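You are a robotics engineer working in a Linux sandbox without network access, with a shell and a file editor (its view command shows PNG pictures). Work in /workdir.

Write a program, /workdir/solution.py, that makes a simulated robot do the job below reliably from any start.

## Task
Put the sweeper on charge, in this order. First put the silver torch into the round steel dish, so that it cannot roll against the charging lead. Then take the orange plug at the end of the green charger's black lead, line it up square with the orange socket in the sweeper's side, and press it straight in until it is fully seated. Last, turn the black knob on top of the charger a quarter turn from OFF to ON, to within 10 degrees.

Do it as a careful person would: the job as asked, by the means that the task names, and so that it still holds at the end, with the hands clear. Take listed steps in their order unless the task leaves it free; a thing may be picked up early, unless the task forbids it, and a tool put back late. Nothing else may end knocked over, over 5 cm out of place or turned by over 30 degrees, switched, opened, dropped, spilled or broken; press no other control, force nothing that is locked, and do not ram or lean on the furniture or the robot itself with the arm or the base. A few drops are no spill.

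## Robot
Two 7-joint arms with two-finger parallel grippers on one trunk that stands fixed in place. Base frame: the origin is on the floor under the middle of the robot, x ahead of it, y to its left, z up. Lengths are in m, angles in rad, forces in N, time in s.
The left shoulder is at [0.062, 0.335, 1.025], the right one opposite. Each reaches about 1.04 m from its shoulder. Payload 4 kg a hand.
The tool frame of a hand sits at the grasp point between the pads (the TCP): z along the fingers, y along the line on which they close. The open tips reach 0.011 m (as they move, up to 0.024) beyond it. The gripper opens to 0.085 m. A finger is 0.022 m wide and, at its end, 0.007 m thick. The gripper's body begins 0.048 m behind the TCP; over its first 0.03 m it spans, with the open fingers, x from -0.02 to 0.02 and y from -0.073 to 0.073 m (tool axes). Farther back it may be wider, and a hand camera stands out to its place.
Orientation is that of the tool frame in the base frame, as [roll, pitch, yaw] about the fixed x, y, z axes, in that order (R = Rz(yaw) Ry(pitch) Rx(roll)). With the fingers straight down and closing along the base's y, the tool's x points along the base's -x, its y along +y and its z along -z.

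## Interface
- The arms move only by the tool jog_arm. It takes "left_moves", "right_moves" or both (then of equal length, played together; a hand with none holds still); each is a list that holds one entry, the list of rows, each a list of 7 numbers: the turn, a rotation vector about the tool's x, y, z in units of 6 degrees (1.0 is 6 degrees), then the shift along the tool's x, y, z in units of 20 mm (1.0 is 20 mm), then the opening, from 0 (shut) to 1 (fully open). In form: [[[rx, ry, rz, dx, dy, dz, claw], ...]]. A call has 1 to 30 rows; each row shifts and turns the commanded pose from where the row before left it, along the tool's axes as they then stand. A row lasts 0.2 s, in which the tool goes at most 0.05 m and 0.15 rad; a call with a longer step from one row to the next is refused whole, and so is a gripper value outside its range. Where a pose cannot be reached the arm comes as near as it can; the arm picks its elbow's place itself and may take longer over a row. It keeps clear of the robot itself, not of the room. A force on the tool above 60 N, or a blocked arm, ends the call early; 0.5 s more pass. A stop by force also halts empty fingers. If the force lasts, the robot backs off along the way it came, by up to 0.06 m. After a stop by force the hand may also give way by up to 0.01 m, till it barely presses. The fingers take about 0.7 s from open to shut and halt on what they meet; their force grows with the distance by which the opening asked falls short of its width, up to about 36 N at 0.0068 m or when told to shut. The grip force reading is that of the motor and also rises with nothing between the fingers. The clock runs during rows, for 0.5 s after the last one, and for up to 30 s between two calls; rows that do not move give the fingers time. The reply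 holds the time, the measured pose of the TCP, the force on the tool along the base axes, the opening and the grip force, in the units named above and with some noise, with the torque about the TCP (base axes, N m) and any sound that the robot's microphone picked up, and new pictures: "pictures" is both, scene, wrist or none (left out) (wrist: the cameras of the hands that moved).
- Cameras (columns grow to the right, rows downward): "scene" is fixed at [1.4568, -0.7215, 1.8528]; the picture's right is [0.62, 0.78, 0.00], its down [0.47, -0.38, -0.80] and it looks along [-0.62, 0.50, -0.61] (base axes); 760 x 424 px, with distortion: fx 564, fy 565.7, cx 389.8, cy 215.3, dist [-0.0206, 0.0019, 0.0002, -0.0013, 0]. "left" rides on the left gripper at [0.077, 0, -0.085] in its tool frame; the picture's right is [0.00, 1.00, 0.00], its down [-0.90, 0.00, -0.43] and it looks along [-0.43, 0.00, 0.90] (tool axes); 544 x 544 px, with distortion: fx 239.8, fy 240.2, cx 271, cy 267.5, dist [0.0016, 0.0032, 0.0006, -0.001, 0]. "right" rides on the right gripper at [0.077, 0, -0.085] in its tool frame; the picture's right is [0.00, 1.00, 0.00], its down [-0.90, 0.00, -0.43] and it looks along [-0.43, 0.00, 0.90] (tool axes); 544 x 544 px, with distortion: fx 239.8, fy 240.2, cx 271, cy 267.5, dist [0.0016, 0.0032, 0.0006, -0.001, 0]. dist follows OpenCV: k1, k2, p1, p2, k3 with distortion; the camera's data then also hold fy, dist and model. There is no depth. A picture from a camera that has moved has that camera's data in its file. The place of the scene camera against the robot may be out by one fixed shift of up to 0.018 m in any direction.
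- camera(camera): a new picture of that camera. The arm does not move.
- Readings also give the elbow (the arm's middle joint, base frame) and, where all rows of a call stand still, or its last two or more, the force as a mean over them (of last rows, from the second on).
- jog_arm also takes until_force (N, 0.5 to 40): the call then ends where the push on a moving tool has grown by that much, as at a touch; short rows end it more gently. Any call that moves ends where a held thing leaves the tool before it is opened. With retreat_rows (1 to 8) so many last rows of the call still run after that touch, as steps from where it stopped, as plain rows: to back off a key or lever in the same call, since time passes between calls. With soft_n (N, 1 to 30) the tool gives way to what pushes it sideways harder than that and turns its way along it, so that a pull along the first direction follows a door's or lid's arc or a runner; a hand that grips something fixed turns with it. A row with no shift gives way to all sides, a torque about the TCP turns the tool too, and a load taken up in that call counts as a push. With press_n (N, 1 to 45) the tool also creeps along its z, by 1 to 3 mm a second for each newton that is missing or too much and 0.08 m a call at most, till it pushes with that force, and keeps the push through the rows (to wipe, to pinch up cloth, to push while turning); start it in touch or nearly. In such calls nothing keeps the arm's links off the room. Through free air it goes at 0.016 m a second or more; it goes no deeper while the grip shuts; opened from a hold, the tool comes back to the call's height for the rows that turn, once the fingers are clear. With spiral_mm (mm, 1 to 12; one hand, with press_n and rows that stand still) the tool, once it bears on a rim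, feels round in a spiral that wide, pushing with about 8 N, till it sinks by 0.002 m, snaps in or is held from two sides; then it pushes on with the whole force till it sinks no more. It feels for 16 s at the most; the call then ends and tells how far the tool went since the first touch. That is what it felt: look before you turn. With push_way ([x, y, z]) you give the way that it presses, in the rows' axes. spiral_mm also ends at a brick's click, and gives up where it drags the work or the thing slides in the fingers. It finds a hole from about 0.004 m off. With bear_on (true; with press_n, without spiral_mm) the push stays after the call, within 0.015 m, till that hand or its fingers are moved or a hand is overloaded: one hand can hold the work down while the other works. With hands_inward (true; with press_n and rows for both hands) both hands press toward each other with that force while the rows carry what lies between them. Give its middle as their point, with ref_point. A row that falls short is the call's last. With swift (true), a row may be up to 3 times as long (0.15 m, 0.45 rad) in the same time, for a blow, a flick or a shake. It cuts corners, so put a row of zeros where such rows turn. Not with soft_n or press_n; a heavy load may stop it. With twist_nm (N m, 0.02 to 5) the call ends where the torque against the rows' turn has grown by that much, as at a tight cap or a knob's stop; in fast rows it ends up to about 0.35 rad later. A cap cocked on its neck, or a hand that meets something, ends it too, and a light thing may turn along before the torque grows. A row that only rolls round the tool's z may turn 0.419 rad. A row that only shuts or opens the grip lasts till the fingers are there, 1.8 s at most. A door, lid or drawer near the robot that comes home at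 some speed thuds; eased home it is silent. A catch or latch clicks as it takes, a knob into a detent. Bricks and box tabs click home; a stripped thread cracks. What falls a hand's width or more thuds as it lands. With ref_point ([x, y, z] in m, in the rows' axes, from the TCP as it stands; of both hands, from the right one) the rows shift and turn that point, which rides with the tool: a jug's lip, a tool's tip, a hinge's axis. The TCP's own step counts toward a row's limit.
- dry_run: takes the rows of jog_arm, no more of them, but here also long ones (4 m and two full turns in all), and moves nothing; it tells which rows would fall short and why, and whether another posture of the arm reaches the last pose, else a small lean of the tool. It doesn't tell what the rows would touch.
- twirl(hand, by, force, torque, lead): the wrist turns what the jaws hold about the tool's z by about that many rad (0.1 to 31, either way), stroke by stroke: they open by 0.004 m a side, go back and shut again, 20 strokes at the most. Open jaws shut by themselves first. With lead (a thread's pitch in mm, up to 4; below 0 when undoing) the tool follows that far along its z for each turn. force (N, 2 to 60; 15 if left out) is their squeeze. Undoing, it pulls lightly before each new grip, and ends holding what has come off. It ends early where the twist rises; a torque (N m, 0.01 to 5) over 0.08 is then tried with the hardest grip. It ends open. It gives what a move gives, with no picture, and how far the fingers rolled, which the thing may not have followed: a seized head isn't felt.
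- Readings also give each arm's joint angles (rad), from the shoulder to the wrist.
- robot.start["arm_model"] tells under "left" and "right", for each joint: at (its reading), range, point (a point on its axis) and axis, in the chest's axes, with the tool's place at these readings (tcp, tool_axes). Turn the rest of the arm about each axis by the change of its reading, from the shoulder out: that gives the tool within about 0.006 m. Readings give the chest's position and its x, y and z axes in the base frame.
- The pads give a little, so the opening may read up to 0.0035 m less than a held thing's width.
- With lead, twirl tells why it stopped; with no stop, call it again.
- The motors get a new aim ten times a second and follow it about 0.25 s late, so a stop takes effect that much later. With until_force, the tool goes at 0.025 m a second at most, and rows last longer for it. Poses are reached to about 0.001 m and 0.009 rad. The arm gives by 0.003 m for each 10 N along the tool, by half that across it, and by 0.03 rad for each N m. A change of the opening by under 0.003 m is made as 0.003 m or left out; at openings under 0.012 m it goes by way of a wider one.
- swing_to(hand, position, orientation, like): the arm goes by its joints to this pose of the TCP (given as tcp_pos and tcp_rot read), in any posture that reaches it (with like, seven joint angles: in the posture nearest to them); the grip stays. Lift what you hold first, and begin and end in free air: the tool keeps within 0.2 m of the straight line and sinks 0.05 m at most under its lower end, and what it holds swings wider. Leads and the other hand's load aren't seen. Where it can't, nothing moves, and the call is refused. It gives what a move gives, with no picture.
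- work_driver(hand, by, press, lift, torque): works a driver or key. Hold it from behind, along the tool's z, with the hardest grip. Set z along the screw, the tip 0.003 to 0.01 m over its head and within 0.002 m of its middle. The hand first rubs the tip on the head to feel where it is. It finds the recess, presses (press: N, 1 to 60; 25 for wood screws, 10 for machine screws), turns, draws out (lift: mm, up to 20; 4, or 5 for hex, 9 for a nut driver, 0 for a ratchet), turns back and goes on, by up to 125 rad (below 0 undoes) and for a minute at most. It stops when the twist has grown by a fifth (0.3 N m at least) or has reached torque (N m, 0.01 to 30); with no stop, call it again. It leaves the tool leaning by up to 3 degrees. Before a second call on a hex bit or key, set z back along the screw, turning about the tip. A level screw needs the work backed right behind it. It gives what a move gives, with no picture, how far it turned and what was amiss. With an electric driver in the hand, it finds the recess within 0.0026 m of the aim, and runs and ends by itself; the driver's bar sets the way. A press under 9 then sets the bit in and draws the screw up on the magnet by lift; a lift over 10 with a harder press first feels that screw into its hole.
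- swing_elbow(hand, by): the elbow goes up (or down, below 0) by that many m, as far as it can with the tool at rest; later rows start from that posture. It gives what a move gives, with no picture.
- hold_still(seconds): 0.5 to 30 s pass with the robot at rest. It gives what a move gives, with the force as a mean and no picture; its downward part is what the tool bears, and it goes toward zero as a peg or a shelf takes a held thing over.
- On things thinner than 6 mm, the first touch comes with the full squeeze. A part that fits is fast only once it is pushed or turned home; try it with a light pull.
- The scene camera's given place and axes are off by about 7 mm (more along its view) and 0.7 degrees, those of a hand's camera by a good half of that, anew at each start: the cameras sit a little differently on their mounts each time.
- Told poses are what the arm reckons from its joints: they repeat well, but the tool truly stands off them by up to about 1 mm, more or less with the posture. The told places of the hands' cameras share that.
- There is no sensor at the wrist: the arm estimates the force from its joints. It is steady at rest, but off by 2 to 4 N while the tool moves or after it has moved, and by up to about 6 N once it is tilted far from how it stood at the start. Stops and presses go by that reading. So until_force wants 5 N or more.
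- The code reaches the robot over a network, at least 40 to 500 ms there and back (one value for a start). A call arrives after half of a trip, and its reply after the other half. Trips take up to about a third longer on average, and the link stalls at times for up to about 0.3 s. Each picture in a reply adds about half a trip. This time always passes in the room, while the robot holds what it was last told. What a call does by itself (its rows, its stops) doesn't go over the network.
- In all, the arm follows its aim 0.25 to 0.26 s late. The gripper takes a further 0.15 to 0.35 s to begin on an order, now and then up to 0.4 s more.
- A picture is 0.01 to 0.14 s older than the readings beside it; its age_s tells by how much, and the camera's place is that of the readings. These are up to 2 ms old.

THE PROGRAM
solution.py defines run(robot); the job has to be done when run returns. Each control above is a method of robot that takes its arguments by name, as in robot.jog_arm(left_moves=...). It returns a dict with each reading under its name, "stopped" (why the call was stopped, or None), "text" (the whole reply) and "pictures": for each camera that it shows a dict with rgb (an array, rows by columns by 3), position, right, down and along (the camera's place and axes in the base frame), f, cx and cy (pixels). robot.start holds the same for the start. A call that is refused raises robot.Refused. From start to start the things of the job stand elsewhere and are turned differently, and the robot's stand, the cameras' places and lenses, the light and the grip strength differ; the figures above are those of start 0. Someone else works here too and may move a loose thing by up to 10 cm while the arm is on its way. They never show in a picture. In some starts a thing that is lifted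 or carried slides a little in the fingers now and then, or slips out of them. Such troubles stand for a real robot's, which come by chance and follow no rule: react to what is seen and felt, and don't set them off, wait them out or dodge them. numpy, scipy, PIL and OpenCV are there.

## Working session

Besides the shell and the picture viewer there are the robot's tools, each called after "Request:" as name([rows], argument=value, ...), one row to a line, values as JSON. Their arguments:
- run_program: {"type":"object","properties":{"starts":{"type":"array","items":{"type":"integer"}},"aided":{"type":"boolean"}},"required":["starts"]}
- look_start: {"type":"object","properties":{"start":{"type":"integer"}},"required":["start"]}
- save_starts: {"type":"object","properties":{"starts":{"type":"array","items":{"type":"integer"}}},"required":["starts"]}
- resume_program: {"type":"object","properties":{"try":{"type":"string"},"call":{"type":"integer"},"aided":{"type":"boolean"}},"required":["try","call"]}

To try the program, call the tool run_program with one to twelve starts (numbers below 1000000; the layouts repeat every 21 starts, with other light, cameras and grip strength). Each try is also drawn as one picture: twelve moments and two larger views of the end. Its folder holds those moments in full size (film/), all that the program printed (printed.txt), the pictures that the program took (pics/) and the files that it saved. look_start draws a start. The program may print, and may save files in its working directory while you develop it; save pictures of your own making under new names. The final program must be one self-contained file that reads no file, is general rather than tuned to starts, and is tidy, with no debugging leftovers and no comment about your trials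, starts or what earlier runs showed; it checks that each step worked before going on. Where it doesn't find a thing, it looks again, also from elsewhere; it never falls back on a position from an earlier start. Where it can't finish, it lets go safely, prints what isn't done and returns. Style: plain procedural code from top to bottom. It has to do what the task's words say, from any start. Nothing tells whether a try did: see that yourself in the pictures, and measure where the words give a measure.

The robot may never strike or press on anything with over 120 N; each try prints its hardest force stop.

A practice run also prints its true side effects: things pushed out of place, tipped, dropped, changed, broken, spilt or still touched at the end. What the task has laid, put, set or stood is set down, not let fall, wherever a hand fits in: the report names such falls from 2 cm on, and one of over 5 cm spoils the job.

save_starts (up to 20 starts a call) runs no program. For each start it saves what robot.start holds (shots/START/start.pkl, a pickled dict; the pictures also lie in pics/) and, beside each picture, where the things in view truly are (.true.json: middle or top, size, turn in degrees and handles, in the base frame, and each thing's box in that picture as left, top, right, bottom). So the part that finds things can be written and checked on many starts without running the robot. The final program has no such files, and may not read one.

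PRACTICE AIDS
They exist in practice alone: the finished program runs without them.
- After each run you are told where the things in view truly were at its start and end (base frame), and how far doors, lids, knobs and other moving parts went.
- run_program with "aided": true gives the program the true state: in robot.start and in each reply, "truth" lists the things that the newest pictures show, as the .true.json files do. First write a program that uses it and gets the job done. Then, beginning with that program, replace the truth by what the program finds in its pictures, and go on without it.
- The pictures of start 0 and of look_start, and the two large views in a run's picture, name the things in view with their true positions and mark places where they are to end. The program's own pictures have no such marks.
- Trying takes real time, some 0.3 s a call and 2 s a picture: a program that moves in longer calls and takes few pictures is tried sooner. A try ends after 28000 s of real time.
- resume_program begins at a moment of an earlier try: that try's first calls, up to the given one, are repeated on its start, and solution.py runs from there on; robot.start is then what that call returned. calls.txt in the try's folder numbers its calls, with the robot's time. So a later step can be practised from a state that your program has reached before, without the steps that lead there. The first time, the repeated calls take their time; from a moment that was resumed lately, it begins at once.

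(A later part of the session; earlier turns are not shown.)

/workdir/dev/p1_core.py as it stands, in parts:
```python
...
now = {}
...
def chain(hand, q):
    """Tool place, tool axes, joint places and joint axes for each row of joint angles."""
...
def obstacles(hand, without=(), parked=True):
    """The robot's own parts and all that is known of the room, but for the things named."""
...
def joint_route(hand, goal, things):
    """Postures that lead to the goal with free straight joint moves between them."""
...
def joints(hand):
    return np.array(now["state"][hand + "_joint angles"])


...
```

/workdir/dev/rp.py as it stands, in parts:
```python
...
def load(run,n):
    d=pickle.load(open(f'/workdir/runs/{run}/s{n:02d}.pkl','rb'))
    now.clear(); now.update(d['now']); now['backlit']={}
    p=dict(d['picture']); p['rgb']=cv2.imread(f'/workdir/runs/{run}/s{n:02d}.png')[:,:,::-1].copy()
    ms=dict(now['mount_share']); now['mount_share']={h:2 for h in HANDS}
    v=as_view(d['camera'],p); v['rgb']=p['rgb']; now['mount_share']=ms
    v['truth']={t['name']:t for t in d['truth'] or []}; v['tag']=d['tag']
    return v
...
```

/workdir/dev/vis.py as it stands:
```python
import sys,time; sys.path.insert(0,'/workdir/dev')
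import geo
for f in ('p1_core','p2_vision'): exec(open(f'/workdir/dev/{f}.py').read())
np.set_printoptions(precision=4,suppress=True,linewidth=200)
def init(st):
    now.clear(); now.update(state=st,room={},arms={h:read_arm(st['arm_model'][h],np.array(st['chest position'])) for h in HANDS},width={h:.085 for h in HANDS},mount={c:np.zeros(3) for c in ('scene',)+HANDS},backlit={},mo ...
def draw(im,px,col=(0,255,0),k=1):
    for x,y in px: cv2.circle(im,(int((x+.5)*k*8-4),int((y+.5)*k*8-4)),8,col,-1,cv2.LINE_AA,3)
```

```bash
cd /workdir; cat dev/p2_vision.py
```

```text
# ---------------------------------------------------------------- pictures

def ramp(x, low, high):
    return np.clip((x - low) / (high - low), 0, 1)


def eye_of(view):
    return view["position"] + view["axes"] @ now["mount"][view["camera"]]


def project(view, points):
    local = (points - eye_of(view)) @ view["axes"]
    x, y = np.moveaxis(np.clip(local[..., :2] / np.maximum(local[..., 2:], 1e-3), -2.5, 2.5), -1, 0)
    (k1, k2, p1, p2, k3), r2 = view["dist"], x * x + y * y
    bend = 1 + r2 * (k1 + r2 * (k2 + r2 * k3))
    bent = [x * bend + 2 * p1 * x * y + p2 * (r2 + 2 * x * x), y * bend + 2 * p2 * x * y + p1 * (r2 + 2 * y * y)]
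    return np.stack(bent, -1) * view["focal"] + view["centre"]


def values_at(image, pixels):
    return ndimage.map_coordinates(image, [pixels[..., 1], pixels[..., 0]], order=1)


def corners(xs, ys, zs):
    return np.column_stack(combinations(xs, ys, zs))


def unhidden(view):
    """1 where a picture shows the room, 0 where the robot stands in the way."""
    clear = np.ones(view["light"].shape, np.float32)
    for hand in HANDS:
        place, rot = pose(hand)
        middles, radii = link_balls(chain(hand, joints(hand))[2])
        middles, width = middles[0], opening(hand)
        if hand != view["camera"]:
            balls = hand_balls(width)
            middles, radii = np.vstack([middles, place + balls[:, :3] @ rot.T]), np.append(radii, balls[:, 3])
        for middle, radius in zip(middles, radii):
            depth = (middle - eye_of(view)) @ view["axes"][:, 2]
            if depth > 2 * radius:
                x, y = project(view, middle)
                cv2.circle(clear, (int(x), int(y)), int(0.85 * view["focal"][0] * radius / depth), 0, -1)
        tip, half = finger_reach(width), width / 2
        parts = [corners([-0.022, 0.012], [-0.075, 0.075], [-0.075, -0.048])]
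        for side in (-1, 1):
            pad = corners([-0.012, 0.012], side * (half + np.array([0, 0.009])), [tip, tip - 0.04])
            joint = corners([-0.018, 0.018], side * (half + np.array([0, 0.026])), [tip - 0.036])
            parts += [pad, np.vstack([joint, corners([-0.02, 0.02], [side * 0.01, side * 0.07], [-0.06])])]
        for part in parts:
            if ((place + part @ rot.T - eye_of(view)) @ view["axes"][:, 2]).min() > 0.01:
                cv2.fillConvexPoly(clear, cv2.convexHull(project(view, place + part @ rot.T).astype(np.int32)), 0)
    return clear


def as_view(camera, picture):
    """A picture with its camera's data and, for each pixel, how much it looks like each material."""
    rgb = cv2.GaussianBlur(np.asarray(picture["rgb"], np.float32), (0, 0), 0.7)
    red, green, blue = np.moveaxis(rgb + 2, -1, 0)
    view = {"camera": camera, "position": np.array(picture["position"], float), "light": red,
            "axes": tool_axes(picture["along"], picture["right"]), "dist": picture.get("dist", np.zeros(5)),
            "focal": np.array([picture["f"], picture.get("fy", picture["f"])]),
            "centre": np.array([picture["cx"], picture["cy"]]), "colours": np.array([red, green, blue]), "shade": -green,
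            "redness": 250 * (red - green) / (red + 30), "coolness": 250 * (blue - red) / (red + 30)}
    if camera in HANDS and opening(camera) > 0.0845:
        check_mount(view)
    warm, yellow = np.log(red / green), np.log(green / blue)
    clear, lit = unhidden(view), ramp(green, 25, 45)
    woody = (warm > 0.1) & (warm < 0.42) & (yellow > 0.18) & (yellow < 0.65) & (red > 90)
    wood_tone = np.median((warm + yellow)[woody]) if woody.mean() > 0.02 else 0.55
    tone = warm + yellow - wood_tone
    grey = ramp(-tone, 0.14, 0.34) * ramp(tone, -0.95, -0.75) * ramp(warm, -0.22, -0.12)
    orange = ramp(warm, 0.38, 0.52) * ramp(yellow, 0.4, 0.6) * ramp(red, 35, 60)
    green_paint = ramp(-warm, 0.04, 0.16) * ramp(-np.abs(yellow), -0.35, -0.2) * lit
    view.update(clear=clear, orange=orange * clear, green=green_paint * clear, dark=(1 - ramp(green, 35, 65)) * clear,
                white=ramp(red, 100, 150) * ramp(-np.abs(warm) - np.abs(yellow), -0.35, -0.2) * clear,
                steel=grey * lit * clear, silver=(2 * grey - 1) * ramp(green, 45, 75) * clear,
                wood=ramp(-np.abs(tone), -0.3, -0.18) * ramp(red, 45, 70) * clear)
    return view


def snap(camera):
    return as_view(camera, now["robot"].camera(camera=camera)["pictures"][camera])


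# ---------------------------------------------------------------- finding things by their pattern

def pattern_of(name, along, across):
    """What a thing looks like from above: (material, where, weight), in the thing's own frame."""
    ring = np.hypot(along, across)
    if name == "charger":
        top = (np.abs(along + 0.045) < 0.085) & (np.abs(across - 0.025) < 0.075)
        label = (np.abs(along + 0.085) < 0.035) & (np.abs(across - 0.025) < 0.065)
        return [("green", top & ~label & (ring > 0.02), 0.5), ("white", label, 0.4), ("green", label, -0.4),
                ("dark", ring < 0.016, 0.1)]
    if name == "dish":
        return [("steel", ring < DISH_RADIUS - 0.002, 1), ("steel", np.abs(ring - DISH_RADIUS - 0.012) < 0.01, -1)]
    if name == "socket":
        return [("orange", ring < 0.018, 1), ("orange", np.abs(ring - 0.048) < 0.012, -2), ("wood", ring < 0.05, -1)]
    outline = PLUG if name == "plug" else TORCH
    out = np.maximum(np.abs(across) - np.interp(along, *outline.T), np.abs(along) - outline[-1, 0])
    if name == "plug":
        return [("orange", out < 0, 0.9), ("orange", (out > 0.003) & (out < 0.02), -1),
                ("dark", np.hypot(along + 0.058, 1.5 * across) < 0.012, 0.2)]
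    return [("silver", out < -0.003, 0.5), ("silver", (out > 0) & (out < 0.016), -0.5)]


def search(name, view, centre, reach, height, allowed=None):
    """Lay a thing's pattern over the picture in all places and turns: best score, place and bearing."""
    grain, span = {"charger": (0.006, 30), "dish": (0.004, 24)}.get(name, (0.003, 35))
    steps = grain * np.arange(-int(reach / grain) - span, int(reach / grain) + span + 1)
    places = np.stack(np.broadcast_arrays(centre[0] + steps[:, None], centre[1] + steps, height), -1)
    pixels = project(view, places)
    barred = np.linalg.norm((places - centre)[..., :2], axis=-1) > reach
    if allowed:
        barred |= ~allowed(places)
    offsets = grain * np.arange(-span, span + 1)
    layers = {layer: values_at(view[layer], pixels) for layer, _, _ in pattern_of(name, offsets, offsets)}
    best = -np.inf, centre, 0.0
    for angle in np.radians(np.arange(0, 360, 360 if name in ("dish", "socket") else 7.5)):
        along = np.cos(angle) * offsets[:, None] + np.sin(angle) * offsets
        across = np.cos(angle) * offsets - np.sin(angle) * offsets[:, None]
        kernels = dict.fromkeys(layers, 0)
        for layer, where, weight in pattern_of(name, along, across):
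            kernels[layer] = kernels[layer] + np.float32(weight * where / where.sum())
        score = sum(cv2.filter2D(layers[layer], -1, kernels[layer]) for layer in layers) - 9 * barred
        at = np.unravel_index(score.argmax(), score.shape)
        if score[at] > best[0]:
            best = score[at], places[at], angle
    return best


# ---------------------------------------------------------------- measuring things by their edges

def solid(outline):
    """The visible border of a round solid along x: points on it and their direction, clockwise in the picture."""
    def border(to_pixels):
        hulls, points, ways = [], [], []
        for piece in zip(outline, outline[1:]):
            rims = np.vstack([hoop(*rim) for rim in piece])
            pixels = to_pixels(rims).astype(np.float32)
            order = cv2.convexHull(pixels, returnPoints=False)[:, 0]
            hulls.append((rims[order], pixels[order]))
        for k, (rim, _) in enumerate(hulls):
            on, way = along_lines(rim, np.roll(rim, -1, 0), to_pixels)
            pixels, outward = with_outward(on, way, to_pixels)
            outer = [all(cv2.pointPolygonTest(other, tuple(map(float, pixel)), True) < (-0.25 if j < k else 0)
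                         for j, (_, other) in enumerate(hulls) if j != k) for pixel in pixels + 0.2 * outward]
            points.append(on[outer])
            ways.append(way[outer])
        return np.vstack(points), np.vstack(ways)

    return border


def hoop(spot, radius, start=0.0, end=2 * np.pi):
    """A circle round the x axis, or a part of it; angles count from z toward y."""
    angles = np.linspace(start, end, 73)
    return np.column_stack([np.full(73, spot), radius * np.sin(angles), radius * np.cos(angles)])


def with_outward(points, ways, to_pixels):
    """The pixels of points on a border, and the directions in the picture that lead out over it."""
    pixels = to_pixels(points)
    return pixels, unit(to_pixels(points + 1e-4 * ways) - pixels)[:, ::-1] * [1, -1]


def joined(*borders):
    return lambda to_pixels: tuple(np.vstack(parts) for parts in zip(*(border(to_pixels) for border in borders)))


def along_lines(starts, ends, to_pixels):
    """Points along straight lines, two pixels apart, and the lines' directions."""
    lengths = np.append(0, np.cumsum(np.linalg.norm(to_pixels(ends) - to_pixels(starts), axis=1)))
    at = np.interp(np.arange(1, lengths[-1], max(2, lengths[-1] / 600)), lengths, np.arange(len(lengths)))
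    line = np.minimum(at.astype(int), len(starts) - 1)
    return starts[line] + (at - line)[:, None] * (ends - starts)[line], unit(ends - starts)[line]


def lines(*paths):
    """A border made of fixed paths, each clockwise round the thing as the camera sees it."""
    starts, ends = (np.vstack([np.array(path, float)[part] for path in paths]) for part in (np.s_[:-1], np.s_[1:]))
    return lambda to_pixels: along_lines(starts, ends, to_pixels)


def rectangle(x0, x1, y0, y1):
    return [(x0, y0, 0), (x0, y1, 0), (x1, y1, 0), (x1, y0, 0), (x0, y0, 0)]


def circle(radius):
    return radius * level(np.linspace(0, -2 * np.pi, 73))


def edges_near(view, layer, pixels, outward, window):
    """How far out from each pixel the layer falls off (or the colour changes) most steeply, and how steeply."""
    steps = np.arange(-window - 1.5, window + 1.6, 0.5)
    sideways = outward[:, None, None, ::-1] * [1, -1] * np.array([-1, 0, 1])[:, None, None]
    across = pixels[:, None, None] + sideways + steps[:, None] * outward[:, None, None]
    profiles = np.array([values_at(image, across).mean(1) for image in view[layer].reshape(-1, *view["light"].shape)])
    fall = profiles[..., :-4] - profiles[..., 4:]
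    fall = fall[0] if len(fall) == 1 else np.linalg.norm(fall, axis=0)
    peak = 1 + (fall * np.exp(-0.5 * (steps[2:-2] / window) ** 2))[:, 1:-1].argmax(1)
    before, top, after = (fall[np.arange(len(fall)), peak + k] for k in (-1, 0, 1))
    nudge = 0.25 * (after - before) / np.maximum(2 * top - before - after, 1e-6)
    inside = (pixels > window + 2).all(1) & (pixels < np.array(view["light"].shape[::-1]) - window - 3).all(1)
    return steps[2:-2][peak] + np.clip(nudge, -0.5, 0.5), np.where(inside & (np.abs(nudge) < 0.6), np.maximum(top, 0), 0)


def fit_edges(views, layer, border, place, rot, doubt, contrast, windows=(9, 6, 4, 2.5, 2), masked=True):
    """Shift and turn a shape until its border lies on the edges in the pictures.

    `doubt` tells how far the guess may be off: three shifts and three turns in the shape's own axes.
    Gives the pose and the share of the border that was seen in its place.
    """
    change, doubt = np.zeros(6), np.array(doubt) + 1e-7

    def pixels_of(view, points, change):
        return project(view, place + (change[:3] + points @ turn(change[3:]).T) @ rot.T)

    for window in windows:
        slopes, misses, trust = [], [], []
        for view in views:
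            points, ways = border(lambda p: pixels_of(view, p, change))
            pixels, outward = with_outward(points, ways, lambda p: pixels_of(view, p, change))
            miss, strength = edges_near(view, layer, pixels, outward, window)
            shown = values_at(view["clear"], pixels + 3 * outward) > 0.5 if masked else miss < np.inf
            slope = [np.sum((pixels_of(view, points, change + step) - pixels) * outward, 1) for step in 1e-5 * np.eye(6)]
            slopes.append(np.transpose(slope)[shown] * 1e5 * doubt)
            misses.append(miss[shown])
            trust.append(ramp(strength[shown], 0.3 * contrast, contrast))
        slopes, misses, trust = np.vstack(slopes), np.hstack(misses), np.hstack(trust)
        if trust.sum() < 12:
            return place, rot, 0.0
        step, left = np.zeros(6), misses
        for scale in window * np.array([1, 0.6, 0.4, 0.3, 0.2, 0.2]):
            weighted = slopes.T * (0.25 * trust / (1 + (left / scale) ** 2) ** 2)
            step = np.linalg.solve(weighted @ slopes + np.eye(6), weighted @ misses - change / doubt)
            left = misses - slopes @ step
        change = change + step * doubt
    return place + rot @ change[:3], rot @ turn(change[3:]), np.mean(trust * (np.abs(left) < 1))


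def finger_borders():
    """The open fingers' borders as the hand's camera sees them, in the tool frame."""
    right = np.array([[(-0.011, 0.0426, -0.02), (-0.011, 0.0426, 0.002)], [(-0.005, 0.0426, 0.011), (0.005, 0.0426, 0.011)],
                      [(0.0092, 0.0435, 0.0097), (0.0092, 0.049, 0.0097)]])
    return lines(*right, *(right[:, ::-1] * [1, -1, 1]))


def check_mount(view):
    """A camera sits a little off its told place; its own open fingers show by how much."""
    hand = view["camera"]
    now["backlit"][hand] = np.maximum(now["backlit"].get(hand, 0), view["light"])
    plain = dict(view, fingers=-np.minimum(now["backlit"][hand], 130))
    place, rot = pose(hand)
    on, ways = finger_borders()(lambda p: project(view, place + p @ rot.T))
    on, ways = place + on[::2] @ rot.T, ways[::2] @ rot.T
    _, outward = with_outward(on, ways, lambda p: project(view, p))
    steps = np.arange(-0.012, 0.0121, 0.0012)
    shifts = (corners(steps, steps, 2 * steps[5:-5]) + now["mount"][hand]) @ view["axes"].T
    pixels = project(view, on + shifts[:, None])
    fall = values_at(plain["fingers"], pixels - 2.5 * outward) - values_at(plain["fingers"], pixels + 2.5 * outward)
    guess = place + shifts[np.minimum(fall, 60).sum(1).argmax()]
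    seen, _, share = fit_edges([plain], "fingers", finger_borders(), guess, rot, [0.003] * 3 + [0] * 3, 25,
                               (4, 3, 2, 2), masked=False)
    if share > now["mount_share"].get(hand, 0.72):
        now["mount"][hand], now["mount_share"][hand] = now["mount"][hand] - (seen - place) @ view["axes"], share


def frame_of(axis, side=None):
    """Axes of a long thing: x along it, y to its side (level unless given)."""
    side = np.cross(UP, axis) if side is None else side
    return tool_axes(np.cross(axis, side), axis)


def fit_torch(view, middle, rot, doubt):
    """Shift and turn the torch's shape onto the picture; `doubt` frees three of the six ways to move.

    The torch is a mirror: it is silver where it shows the ceiling and brown where it shows the bench.
    """
    spot, angle = combinations(np.arange(-0.081, 0.082, 0.006), np.linspace(0, 2 * np.pi, 24, endpoint=False))
    radius = np.interp(spot, *TORCH.T)
    out = np.column_stack([(radius - np.interp(spot + 0.001, *TORCH.T)) / 0.001, np.cos(angle), np.sin(angle)])
    skin, normal = np.column_stack([spot, radius[:, None] * out[:, 1:]]), unit(out)
    steps, score = np.linspace(-1, 1, 9), 0.0
    moves = np.zeros((len(steps) ** 3, 6))
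    moves[:, np.flatnonzero(doubt)] = corners(steps, steps, steps)
    for scale in (1, 0.4, 0.12):
        eye = (eye_of(view) - middle) @ rot
        to_eye = unit(eye - skin)
        facing = np.sum(to_eye * normal, 1)
        bright = (facing > 0.05) & ((2 * facing[:, None] * normal - to_eye) @ rot[2] > 0)
        border, ways = (x[::4] for x in solid(TORCH)(lambda p: project(view, middle + p @ rot.T)))
        outward = unit(np.cross(ways, border - eye))
        points = np.vstack([skin[bright], border + 0.002 * outward, border + 0.008 * outward])
        weights = np.append(unit(facing[bright] * radius[bright]) ** 2, np.full(2 * len(border), -0.5 / len(border))) / 2
        tries = scale * moves * doubt
        moved = middle + (tries[:, None, :3] + points @ np.swapaxes(turn(tries[:, 3:]), 1, 2)) @ rot.T
        scores = values_at(view["silver"], project(view, moved)) @ weights - 0.002 * scale * np.abs(moves).sum(1)
        best = tries[scores.argmax()]
        middle, rot, score = middle + rot @ best[:3], rot @ turn(best[3:]), scores.max()
    return score, middle, rot


# ---------------------------------------------------------------- seeing the things of the job

def on_bench(points):
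    along, across, _ = np.moveaxis((points - now["knob"]) @ turn(UP * now["angle"]), -1, 0)
    return (along > -0.14) & (along < 0.6) & (across > np.where(along < 0.07, 0.12, -0.05)) & (across < 1.0)


def see_charger(view, centre, reach):
    """Score, foot of the knob, and the direction from the label toward the knob's side."""
    score, knob, angle = search("charger", view, centre, reach, CHARGER_TOP_Z)
    label = lines(rectangle(-0.1195, -0.0495, -0.04, 0.09))
    knob, rot, share = fit_edges([view], "light", label, knob, turn(UP * angle), [0.01, 0.01, 0, 0, 0, 0.1], 25)
    return score - 0.2 * (share < 0.3), knob, rot[:, 0]


def see_rim(view, guess):
    """The middle of the dish's rim, and the share of it that was seen."""
    middle, _, share = fit_edges([view], "coolness", lines(circle(DISH_RADIUS)), guess, np.eye(3),
                                 [0.007, 0.007, 0, 0, 0, 0], 25, (9, 6, 4, 3))
    return middle, share


def see_dish(view, centre, reach):
    """Score and middle of the dish's rim."""
    score, middle, _ = search("dish", view, centre, reach, DISH_RIM_Z, on_bench)
    middle, share = see_rim(view, middle)
    return score + 0.4 * (share - 0.6), middle, UP


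def see_torch_in_dish(view):
    """The share of its border that was seen, and the middle and axis, of a torch whose tail stands over the rim."""
    middles, axes = torch_in_dish(np.radians(np.arange(0, 360, 3)))
    tails = middles + np.array([-0.078, -0.07, -0.062])[:, None, None] * axes + 0.008 * UP
    beside = 0.025 * unit(np.cross(UP, axes))
    shine = [values_at(view["silver"], project(view, tails + k * beside)).mean(0) for k in (0, -1, 1)]
    best = np.argmax(ndimage.uniform_filter1d(shine[0] - np.maximum(shine[1], shine[2]), 3, mode="wrap"))
    fits = []
    for swing in (0, -0.12, 0.12, -0.24, 0.24):
        axis = turn(swing * UP) @ axes[best]
        guess = middles[best] + 0.06 * (axis - axes[best]), frame_of(axis)
        fits.append(fit_edges([view], "colours", solid(TORCH), *guess, [0.01, 0.008, 0.002, 0, 0.04, 0.1], 25, (6, 4, 3, 2)))
    middle, rot, share = max(fits, key=lambda fit: fit[2])
    in_view = values_at(view["clear"], project(view, middle + np.linspace(-0.08, 0.08, 17)[:, None] * rot[:, 0])).mean()
    return share * in_view, middle, rot[:, 0]


def see_torch(view, centre, reach):
    """Score, middle and axis (toward the head) of the torch where it lies in the dish or on the bench."""
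    share, middle, axis = see_torch_in_dish(view)
    if share > 0.45 and view["camera"] in HANDS:
        return 0.3 + share, middle, axis

    def beside_dish(points):
        return on_bench(points) & (np.linalg.norm((points - now["dish"])[..., :2], axis=-1) > DISH_RADIUS + 0.01)

    _, place, angle = search("torch", view, centre, reach, BENCH_Z + 0.027, beside_dish)
    guesses = [torch_on_bench(*place[:2], angle + half) for half in (0, np.pi)]
    if "torch" in now:
        guesses.append(now["torch"])
    fits = [fit_torch(view, middle, frame_of(axis), [0.024, 0.012, 0, 0, 0, 0.2]) for middle, axis in guesses]
    score, middle, rot = max(fits, key=lambda fit: fit[0])
    return score, *torch_on_bench(*middle[:2], bearing(rot[:, 0]))


def see_plug(view, centre, reach):
    """Score, middle and axis (toward the nose) of the plug where it lies on the bench."""
    score, place, angle = search("plug", view, centre, reach, BENCH_Z + 0.018, on_bench)
    middle, rot, share = fit_edges([view], "redness", solid(PLUG), place, turn(UP * angle),
                                   [0.01, 0.01, 0.0005, 0, 0.01, 0.2], 25)
    return score - 0.3 * (share < 0.3), middle, rot[:, 0]


def see_socket(view, centre, reach):
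    """Score and middle of the socket's rim, beside the bench."""
    score, place, _ = search("socket", view, centre, reach, SOCKET_RIM_Z - 0.016, lambda points: ~on_bench(points))
    rim, _, share = fit_edges([view], "redness", solid(SOCKET), place + 0.016 * UP, frame_of(UP, level(0.0)),
                              [0.003, 0.02, 0.02, 0, 0, 0], 20)
    return score - 0.3 * (share < 0.3), rim, UP


def measure_socket(views):
    """The middle of the socket's rim from close by, and the share of its edges that was seen."""
    rot = tool_axes((now["socket"] - eye_of(views[-1])) * [1, 1, 0], UP)
    mouth = lines(hoop(*SOCKET[-1], 0.75 * np.pi, 1.25 * np.pi), hoop(*BORE, -0.6 * np.pi, 0.6 * np.pi))
    doubt = [0.004, 0.008, 0.008, 0, 0, 0]
    rim, _, _ = fit_edges(views, "redness", solid(SOCKET), now["socket"], rot, doubt, 20, (14, 9, 6, 4))
    rim, _, share = fit_edges(views, "colours", joined(solid(SOCKET), mouth), rim, rot, doubt, 20, (3, 2.5, 2, 2))
    return rim, share


def cover(view, outline, middle, rot):
    """Mark a round solid as standing in the way in a picture."""
    points = np.vstack([hoop(1.02 * spot, radius + 0.001) for spot, radius in outline])
    cv2.fillConvexPoly(view["clear"], cv2.convexHull(project(view, middle + points @ rot.T).astype(np.int32)), 0)


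def see_held_plug(view, held):
    """The plug's middle and axis in the tool frame. It can slide and pivot between the pads."""
    place, rot = pose(view["camera"])
    doubt, best = [0.008, 0.002, 0.005, 0, 0.25, 0.02], (None, None, 0)
    with_shoulder = joined(solid(PLUG), lines(hoop(*PLUG[3], 0.68 * np.pi, 1.32 * np.pi)))
    for slide, pivot in zip(*combinations([0, -0.01, 0.01, -0.02, 0.02], [0, 0.3, -0.3])):
        swing = rot @ turn([0, pivot, 0])
        guess = place + swing @ (held[0] + slide * held[1]), frame_of(swing @ held[1], rot[:, 1])
        middle, frame, _ = fit_edges([view], "redness", solid(PLUG), *guess, doubt, 25, (9, 6, 4, 3))
        fit = fit_edges([view], "colours", with_shoulder, middle, frame, doubt, 15, (3, 2.5, 2, 2))
        best = max(best, fit, key=lambda fit: fit[2])
        if best[2] > 0.75:
            break
    middle, frame, share = best
    if share < 0.5:
        raise Trouble("the plug was not seen between the fingers")
    cover(view, PLUG, middle, frame)
    return (middle - place) @ rot, frame[:, 0] @ rot


def see_plug_in_socket(view):
    """How deep the plug stands in the socket, by a picture from the side; 0 if it does not stand there."""
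    upright = tool_axes((now["socket"] - eye_of(view)) * [1, 1, 0], -UP)
    seat = now["socket"] + (PLUG[-1, 0] - SEAT_DEPTH) * UP
    around = dict(view, clear=view["clear"].copy())
    cover(around, PLUG[:4] * [1.2, 1], seat, upright)
    rim, _, share = fit_edges([around], "colours", solid(SOCKET), now["socket"], upright * [-1, -1, 1],
                              [0.002, 0.002, 0.001, 0, 0, 0], 20, (3, 2, 2))
    seat += rim - now["socket"]
    cover(view, SOCKET, rim, upright * [-1, -1, 1])
    doubt = [0.008, 0.002, 0.001, 0, 0.02, 0.05]
    middle, rot, _ = fit_edges([view], "redness", solid(PLUG[:4]), seat, upright, doubt, 25, (9, 6, 4, 3))
    middle, rot, seen = fit_edges([view], "colours", solid(PLUG[:4]), middle, rot, np.multiply(doubt, 0.3), 25, (2.5, 2))
    return (rim - middle)[2] + PLUG[-1, 0] if min(share, seen) > 0.4 else 0.0


def see_pointer(view):
    """Measure where the knob is, and give the bearing of its white pointer."""
    score, knob, ahead = see_charger(view, now["knob"], 0.04)
    knob, _, share = fit_edges([view], "shade", solid(KNOB_FOOT), knob, frame_of(UP, ahead), [0, 0.002, 0.002, 0, 0, 0],
                               15, (6, 4, 2.5, 2))
    top, angles = knob + (KNOB_TOP_Z - CHARGER_TOP_Z) * UP, np.radians(np.arange(0, 360, 3.0))
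    rays = top + np.arange(0.007, 0.0161, 0.001)[:, None, None] * level(angles)
    on, left, right = (values_at(view["light"], project(view, rays + side * level(angles + np.pi / 2)))
                       for side in (0, 0.003, -0.003))
    rough = turn(UP * angles[(on - np.maximum(left, right)).mean(0).argmax()])
    _, rot, mark = fit_edges([view], "light", lines(rectangle(0.0055, 0.0175, -0.0013, 0.0013)), top, rough,
                             [0.002, 0.0003, 0, 0, 0, 0.2], 20, (3, 2, 2))
    if score < 0.5 or share < 0.25 or mark < 0.5:
        raise Trouble("the knob was not seen well")
    note_charger(knob, bearing(ahead))
    return bearing(rot[:, 0])
```

```bash
cd /workdir; cat dev/p3_torchplan.py dev/p4_plan.py; cat dev/rp.py; tail -12 runs/015_start13/calls.txt | cut -c1-400; tail -8 runs/015_start13/printed.txt | cut -c1-300
```

```text
# ---------------------------------------------------------------- planning for the torch

def grip_pose(middle, axis, spot, lean, bite, flip, roll):
    """The tool's pose on a rod: `spot` along its axis, leaning toward its front, rolled round it.

    The pads reach `bite` past the axis; `flip` tells toward which end the camera stands.
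    """
    spot, lean, bite, flip, roll = (np.asarray(x, float)[..., None] for x in (spot, lean, bite, flip, roll))
    side = unit(np.cross(UP, axis))
    above = np.cos(roll) * np.cross(axis, side) + np.sin(roll) * side
    height = 0.0232 * np.cos(lean) + 0.011 * np.abs(np.sin(lean)) - bite
    rot = tool_axes(np.sin(lean) * axis - np.cos(lean) * above, flip * (np.cos(lean) * axis + np.sin(lean) * above))
    return middle + spot * axis + height * above, rot


def drawn_in(hand, place, rot):
    """The pose, shifted on the level toward the shoulder where the arm would be too straight."""
    out = place - WRIST_TO_TCP * rot[..., 2] - now["arms"][hand]["point"][1]
    room = np.sqrt(np.maximum(0.718 ** 2 - out[..., 2:] ** 2, 0.01))
    return place - unit(out * [1, 1, 0]) * np.maximum(np.linalg.norm(out[..., :2], axis=-1, keepdims=True) - room, 0), rot


def torch_on_bench(x, y, angle):
    """Middle and axis (toward the head) of a torch that lies on the bench."""
    x, y, angle = np.broadcast_arrays(x, y, angle)
    return np.stack([x, y, np.full(x.shape, BENCH_Z + 0.019)], -1), unit(level(angle) + 0.06 * UP)


def torch_in_dish(angle):
    """The torch is longer than the dish: its head lies on the floor, its tail on the rim."""
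    slope, ahead = 0.185, level(angle)
    axis = np.cos(slope) * ahead - np.sin(slope) * UP
    edge = now["dish"] + 0.05 * ahead + (DISH_FLOOR_Z - DISH_RIM_Z) * UP
    return edge + TORCH[-1, 1] * (np.sin(slope) * ahead + np.cos(slope) * UP) - TORCH[-1, 0] * axis, axis


def torch_aloft(middle, axis, lean, clear):
    """The torch above a goal, all of it over the height `clear`, sloping as suits the hand's reach."""
    axis = np.where(np.asarray(lean)[..., None] > 0, level(bearing(axis)), axis)
    height = clear + TORCH[-1, 1] + TORCH[-1, 0] * np.maximum(-axis[..., 2:], 0)
    return middle * [1, 1, 0] + height * UP, axis


def torch_grips():
    """Ways to hold the torch (spot, lean, bite, flip) in which neither end meets the palm, and their worth."""
    leans = np.radians([-48, -40, -30, -15, 0, 15, 30, 40, 48, 53, 58])
    grips = np.column_stack(combinations([-0.05, -0.03, -0.012, 0.006], leans, [0.0105, 0.0065], [-1, 1]))
    spot, lean, bite, flip = grips.T
    fits = ((np.abs(lean) < 0.85) | (spot < -0.04)) & (flip * lean > -0.3)
    worth = -6 * np.abs(spot - 0.01) - 0.25 * np.abs(lean) - 80 * (0.0105 - bite)
    return grips[fits], worth[fits]


def rate_grips(hand, middles, axes, grips, rolls, things, clear=None):
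    """For each pose of the torch and each grip: the best rating over the rolls, and that roll."""
    i, j, roll = combinations(np.arange(len(middles)), np.arange(len(grips)), rolls)
    ease = ease_of_pose(hand, *grip_pose(middles[i], axes[i], *grips[j].T, roll), 0.046, things)
    if clear:
        above = grip_pose(*torch_aloft(middles[i], axes[i], grips[j, 1], clear), *grips[j].T, roll)
        ease = np.minimum(ease, ease_of_pose(hand, *above, 0.03, things))
    rating = np.where(ease > 0, ease - 0.5 * np.abs(roll), -9).reshape(len(middles), len(grips), len(rolls))
    return rating.max(2), np.array(rolls)[rating.argmax(2)]


def pick_legs(hand, place, rot, width):
    """From the look at a thing down to the grip."""
    return [(*drawn_in(hand, place - 0.09 * rot[..., 2] + 0.035 * UP, rot), width),
            (*drawn_in(hand, place - 0.03 * rot[..., 2] + 0.015 * UP, rot), width), (place, rot, width)]


def take_legs(hand, torch, grip, skew, roll, into_dish):
    """Down to the torch and up with it. One that lies a little askew is turned square as the fingers shut."""
    axis = turn(np.multiply.outer(skew, UP)) @ torch[1]
    place, rot = grip_pose(torch[0] + grip[0][..., None] * (torch[1] - axis), axis, *grip, roll)
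    return pick_legs(hand, place, rot, 0.046) + [(*drawn_in(hand, place + (0.056 if into_dish else 0.02) * UP, rot), 0.03)]


def lay_legs(hand, grip, goal, roll, into_dish):
    """With the torch in hand: over to the goal, down, and away with open fingers."""
    end, rot = grip_pose(*goal, *grip, roll)
    if into_dish:
        over = grip_pose(*torch_aloft(*goal, grip[1], DISH_RIM_Z + 0.012), *grip, roll)
    else:
        over = drawn_in(hand, end + 0.02 * UP, rot)
    return [(*over, 0.03), (end + 0.006 * UP, rot, 0.03), (end, rot, 0.044),
            (*drawn_in(hand, end - 0.07 * rot[..., 2] + 0.02 * UP, rot), 0.044)]


def rate_laying(hand, goals, grips, things, into_dish):
    if into_dish:
        return rate_grips(hand, *goals, grips, [0, -0.3, 0.3, -0.55, 0.55, -0.8, 0.8], things, DISH_RIM_Z + 0.012)
    return rate_grips(hand, *goals, grips, [0, -0.15, 0.15, -0.3, 0.3], things)


def plan_carry(hand, torch, goals, goal_worth, into_dish):
    """The best way for one hand to take the torch and lay it in one of the goal poses."""
    things = obstacles(hand, without=("torch",))
    grips, worth = torch_grips()
    skews = np.array([0, -0.15, 0.15, -0.3, 0.3])
    axes = turn(skews[:, None] * UP) @ torch[1]
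    take, take_roll = np.empty((2, len(skews), len(grips)))
    for spot in np.unique(grips[:, 0]):
        at = grips[:, 0] == spot
        middles = torch[0] + spot * (torch[1] - axes)
        take[:, at], take_roll[:, at] = rate_laying(hand, (middles, axes), grips[at], things, False)
    take -= 2 * np.abs(skews)[:, None]
    usable = np.flatnonzero(take.max(0) > -5)
    if not len(usable):
        return None
    skew, grips, worth = take.argmax(0)[usable], grips[usable], worth[usable]
    take, take_roll = take[skew, usable], take_roll[skew, usable]
    lay, lay_roll = rate_laying(hand, goals, grips, things, into_dish)
    extra = worth + (goal_worth - 0.1 * np.abs(wrapped(bearing(goals[1]) - bearing(torch[1]))))[:, None]
    rating = np.minimum(take, lay) + 0.3 * (take + lay) + extra
    i, j = np.unravel_index(np.argsort(-(rating + rng.uniform(0, 0.2, rating.shape)), None)[:40], rating.shape)
    i, j = i[np.minimum(take[j], lay[i, j]) > -5], j[np.minimum(take[j], lay[i, j]) > -5]
    if not len(i):
        return None
    legs = take_legs(hand, torch, grips[j].T, skews[skew[j]], take_roll[j], into_dish)
    legs += lay_legs(hand, grips[j].T, (goals[0][i], goals[1][i]), lay_roll[i, j], into_dish)
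    extra = extra[i, j] - 0.5 * (np.abs(take_roll[j]) + np.abs(lay_roll[i, j])) - 2 * np.abs(skews[skew[j]])
    plan = best_course(hand, legs, extra, things)
    if plan:
        i, j = i[plan["index"]], j[plan["index"]]
        plan.update(grip=grips[j], skew=skews[skew[j]], roll=take_roll[j], lay_roll=lay_roll[i, j],
                    goal=(goals[0][i], goals[1][i]), into_dish=into_dish)
    return plan


def best_of(plans):
    return max((plan for plan in plans if plan), key=lambda plan: plan["score"], default=None)


def dish_goals():
    return torch_in_dish(np.radians(np.arange(0, 360, 10)))


def plan_into_dish(torch):
    return best_of(plan_carry(hand, torch, dish_goals(), 0, True) for hand in HANDS)


def plan_turn_on_bench(torch, is_bare):
    """Lay the torch down on bare bench so that a hand can then bring it into the dish."""
    shifts = np.arange(-0.12, 0.121, 0.03)
    dx, dy, angle = combinations(shifts, shifts, np.radians(np.arange(0, 360, 15)))
    middles, axes = torch_on_bench(torch[0][0] + dx, torch[0][1] + dy, angle)
    spots = np.linspace(-0.07, 0.07, 6)[:, None]
    free = is_bare(middles[:, None] + spots * axes[:, None]).all(1)
    for share in (1, 0.66, 0.33):
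        axis = level(bearing(torch[1]) + share * wrapped(angle - bearing(torch[1])))
        line = (torch[0] + share * (middles - torch[0]))[:, None] + spots * axis[:, None]
        free &= np.linalg.norm((line - now["dish"])[..., :2], axis=-1).min(1) > DISH_RADIUS + 0.02 + 0.025 * share
        free &= gaps(line + 0.03 * UP, 0.025, now["room"]["bench"][1:] + now["room"]["charger"]).min(1) > 0.02 * share
    middles, axes = middles[free], axes[free]
    if not len(middles):
        return None
    grips, worth = torch_grips()
    goal_worth = np.full(len(middles), -9.0)
    for hand in HANDS:
        things, shoulder = obstacles(hand, without=("torch",)), now["arms"][hand]["point"][1]
        lay = rate_laying(hand, dish_goals(), grips, things, True)[0].max(0)
        good = lay > -5
        if good.any():
            take = rate_grips(hand, middles, axes, grips[good], [0], things)[0]
            ready = (np.minimum(take, lay[good]) + worth[good]).max(1)
            askew = np.abs(wrapped(bearing(axes) - bearing(middles - shoulder)))
            goal_worth = np.maximum(goal_worth, np.where(ready > -1, 2 * ready, -2 - askew))
    goal_worth -= 2 * np.linalg.norm(middles - torch[0], axis=1)
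    return best_of(plan_carry(hand, torch, (middles, axes), goal_worth, False) for hand in HANDS)


# ---------------------------------------------------------------- planning for the plug and the knob

def plug_in_tool(lean):
    """Where the plug's middle and axis lie in the tool frame when it is held with this lean."""
    place, rot = grip_pose(np.zeros(3), level(0.0), -0.015, lean, 0.0135, 1, 0)
    return np.einsum("...ji,...j->...i", rot, -place), rot[..., 0, :]


def over_socket(held, heading, gap):
    """The tool's pose that holds the plug nose down, `gap` over the socket, the fingers along `heading`."""
    middle, axis = held
    rot = tool_axes(-UP, level(heading)) @ np.swapaxes(tool_axes(axis, UP), -1, -2)
    return now["socket"] + (gap + PLUG[-1, 0]) * UP - np.einsum("...ij,...j->...i", rot, middle), rot


def plug_carry_legs(place, rot, held, heading):
    """From the grip up, round and over the socket.

    The hand has to turn over. The plug's tail passes on the bench's side, or the lead would wind round the wrist.
    """
    hover, goal = over_socket(held, heading, 0.04)
    short = turn_between(rot, goal)
    long = short - 2 * np.pi * unit(short)
    tails = [-np.einsum("...ij,...j->...i", turn(twist / 2) @ rot, held[1]) @ level(now["angle"]) for twist in (short, long)]
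    twist = np.where((tails[1] - tails[0] > np.pi - np.linalg.norm(short, axis=-1))[..., None], long, short)
    lifted = place + 0.05 * UP
    edge = lifted + 0.45 * (hover - lifted) * [1, 1, 0] - 0.03 * level(now["angle"] + np.pi / 2) + 0.01 * UP
    return [(lifted, rot, 0.036), ((lifted + edge) / 2, turn(twist / 2) @ rot, 0.036), (edge, goal, 0.036), (hover, goal, 0.036)]


def plan_plug():
    """Take the plug with the hand leaning toward its nose, so that it can stay clear of the sweeper's side."""
    lean, off_square = combinations(np.radians([36, 42, 48]), np.radians([-30, -15, 0, 15, 30, 45, 50, 55]))
    heading = now["angle"] + np.pi / 2 + off_square
    place, rot = grip_pose(*now["plug"], -0.015, lean, 0.0135, 1, 0 * lean)
    held = plug_in_tool(lean)
    seat, goal = over_socket(held, heading, -SEAT_DEPTH)
    inserting = plug_carry_legs(place, rot, held, heading) + [(seat, goal, 0.052), (seat - 0.09 * goal[:, :, 2], goal, 0.052)]
    worth = -0.5 * np.abs(off_square) - 0.5 * np.abs(lean - np.radians(42))
    plan = best_of(best_course(hand, pick_legs(hand, place, rot, 0.06) + inserting, worth,
                               obstacles(hand, without=("plug", "socket")), 32) for hand in HANDS)
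    if plan:
        plan.update(lean=lean[plan["index"]], heading=heading[plan["index"]])
    return plan


def knob_pose(pointer, height):
    """Fingers down across the knob's ridge, their tips at this height over the charger's top."""
    rot = tool_axes(-UP, level(pointer))
    place = now["knob"] * [1, 1, 0] + (CHARGER_TOP_Z + height + finger_reach(0.009)) * UP
    return np.broadcast_to(place, rot.shape[:-1]), rot


def knob_legs(pointer, goal, flip):
    return [(*knob_pose(pointer + flip, 0.06), 0.085), (*knob_pose(pointer + flip, 0.009), 0.03),
            (*knob_pose(goal + flip, 0.009), 0.03), (*knob_pose(goal + flip, 0.06), 0.085)]


def plan_knob(pointer, goal):
    """Turn the knob's pointer from one bearing to another, with the hand either way round."""
    flip = np.array([0, np.pi])
    legs = knob_legs(pointer, goal, flip)
    plan = best_of(best_course(hand, legs, np.zeros(2), obstacles(hand, without=("knob",)), 30) for hand in HANDS)
    if plan:
        plan["flip"] = flip[plan["index"]]
    return plan
import sys,pickle; sys.path.insert(0,'/workdir/dev')
exec(open('/workdir/dev/vis.py').read())
for f in ('p3_torchplan','p4_plan'): exec(open(f'/workdir/dev/{f}.py').read())
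def load(run,n):
    d=pickle.load(open(f'/workdir/runs/{run}/s{n:02d}.pkl','rb'))
    now.clear(); now.update(d['now']); now['backlit']={}
    p=dict(d['picture']); p['rgb']=cv2.imread(f'/workdir/runs/{run}/s{n:02d}.png')[:,:,::-1].copy()
    ms=dict(now['mount_share']); now['mount_share']={h:2 for h in HANDS}
    v=as_view(d['camera'],p); v['rgb']=p['rgb']; now['mount_share']=ms
    v['truth']={t['name']:t for t in d['truth'] or []}; v['tag']=d['tag']
    return v
def crop(v,c,half,k,gain=1.0):
    x0,y0=int(c[0])-half,int(c[1])-half
    M=np.array([[k,0,-k*x0+(k-1)/2],[0,k,-k*y0+(k-1)/2]],float)
    im=cv2.warpAffine(v['rgb'][:,:,::-1],M,(2*half*k,2*half*k),flags=cv2.INTER_CUBIC)
    im=np.clip(im.astype(float)*gain,0,255).astype(np.uint8)
    return im,lambda px:(np.atleast_2d(px)@M[:,:2].T+M[:,2])
def dots(im,px,col=(0,255,0)):
    for x,y in px: cv2.circle(im,(int(x*8),int(y*8)),7,col,-1,cv2.LINE_AA,3)
61 132.6 s camera
62 134.9 s jog_arm
63 135.7 s jog_arm
64 138.9 s jog_arm
65 140.7 s jog_arm
66 141.9 s jog_arm
67 147.3 s jog_arm
68 149.5 s jog_arm
69 150.9 s jog_arm
70 153.0 s jog_arm
71 153.1 s camera
72 156.6 s swing_to
 138.9   jog right 13 {'until_force': 9} [ 0.4306 -0.2823  1.0332] F [0.2 0.6 0.8] w 0.0301 None []
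 147.3   jog right 24 {'twist_nm': 1.0} [ 0.4323 -0.282   1.0334] F [4.  1.6 0.1] w 0.0101 None ['heard: click']
 153.0 snap 16 right switch_on
       see charger right 0.94 [ 0.4315 -0.2817  1.    ] -45 err [ -0.5   0.3 -10. ]
       pointer 90.4 [ 0.4321 -0.2818  1.    ] -45.00589517196249 {'centre': [0.432, -0.282, 1.01], 'now': 89.9, '_n': 16}
 153.0 DONE switch_on 
The sweeper is on charge.
The right arm stays where it is, since the right arm did not get there (None).
```

```bash
cd /workdir; ls runs/015_start13 | head -60; cat > /tmp/t.py <<'E'
exec(open('/workdir/dev/rp.py').read())
np.set_printoptions(precision=3,suppress=True,linewidth=200)
v=load('015_start13',16)
print(joints('right'),now['home']['right'])
print(now['arms']['right']['low'],now['arms']['right']['high'])
r=joint_route('right',now['home']['right'],obstacles('right',parked=False))
print(r)
q=joints('right');g=r[0]
for s in np.linspace(0,1,9):
    qq=q+s*(g-q); print(qq,chain('right',qq)[0])
E
python3 /tmp/t.py; tail -3 runs/015_start13/calls.txt; cat dev/vis.py
```

```text
calls.txt
film
film.png
pics
printed.txt
s01.pkl
s01.png
s02.pkl
s02.png
s03.pkl
s03.png
s04.pkl
s04.png
s05.pkl
s05.png
s06.pkl
s06.png
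s07.pkl
s07.png
s08.pkl
s08.png
s09.pkl
s09.png
s10.pkl
s10.png
s11.pkl
s11.png
s12.pkl
s12.png
s13.pkl
s13.png
s14.pkl
s14.png
s15.pkl
s15.png
s16.pkl
s16.png
solution.py
[ 0.223  0.15   0.119  1.574 -0.017  1.422  0.684] [ 1.859 -0.199  1.105  1.276  0.192  1.948  2.45 ]
[-3.054 -2.199 -3.054  0.035 -3.054 -2.042 -3.054] [3.054 2.199 3.054 2.531 3.054 2.042 3.054]
[array([ 1.859, -0.199,  1.105,  1.276,  0.192,  1.948,  2.45 ])]
[ 0.223  0.15   0.119  1.574 -0.017  1.422  0.684] [[ 0.431 -0.283  1.083]]
[0.427 0.106 0.242 1.537 0.009 1.488 0.905] [[ 0.418 -0.261  1.112]]
[0.632 0.063 0.365 1.5   0.035 1.553 1.126] [[ 0.402 -0.243  1.139]]
[0.836 0.019 0.489 1.462 0.061 1.619 1.346] [[ 0.384 -0.229  1.166]]
[ 1.041 -0.024  0.612  1.425  0.088  1.685  1.567] [[ 0.365 -0.219  1.189]]
[ 1.246 -0.068  0.735  1.388  0.114  1.751  1.788] [[ 0.348 -0.213  1.209]]
[ 1.45  -0.112  0.859  1.351  0.14   1.817  2.009] [[ 0.333 -0.21   1.226]]
[ 1.655 -0.155  0.982  1.313  0.166  1.882  2.229] [[ 0.32  -0.21   1.238]]
[ 1.859 -0.199  1.105  1.276  0.192  1.948  2.45 ] [[ 0.312 -0.211  1.246]]
70 153.0 s jog_arm
71 153.1 s camera
72 156.6 s swing_to
import sys,time; sys.path.insert(0,'/workdir/dev')
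import geo
for f in ('p1_core','p2_vision'): exec(open(f'/workdir/dev/{f}.py').read())
np.set_printoptions(precision=4,suppress=True,linewidth=200)
def init(st):
    now.clear(); now.update(state=st,room={},arms={h:read_arm(st['arm_model'][h],np.array(st['chest position'])) for h in HANDS},width={h:.085 for h in HANDS},mount={c:np.zeros(3) for c in ('scene',)+HANDS},backlit={},mount_share={}); now["home"]={h:joints(h) for h in HANDS}
def draw(im,px,col=(0,255,0),k=1):
    for x,y in px: cv2.circle(im,(int((x+.5)*k*8-4),int((y+.5)*k*8-4)),8,col,-1,cv2.LINE_AA,3)
```

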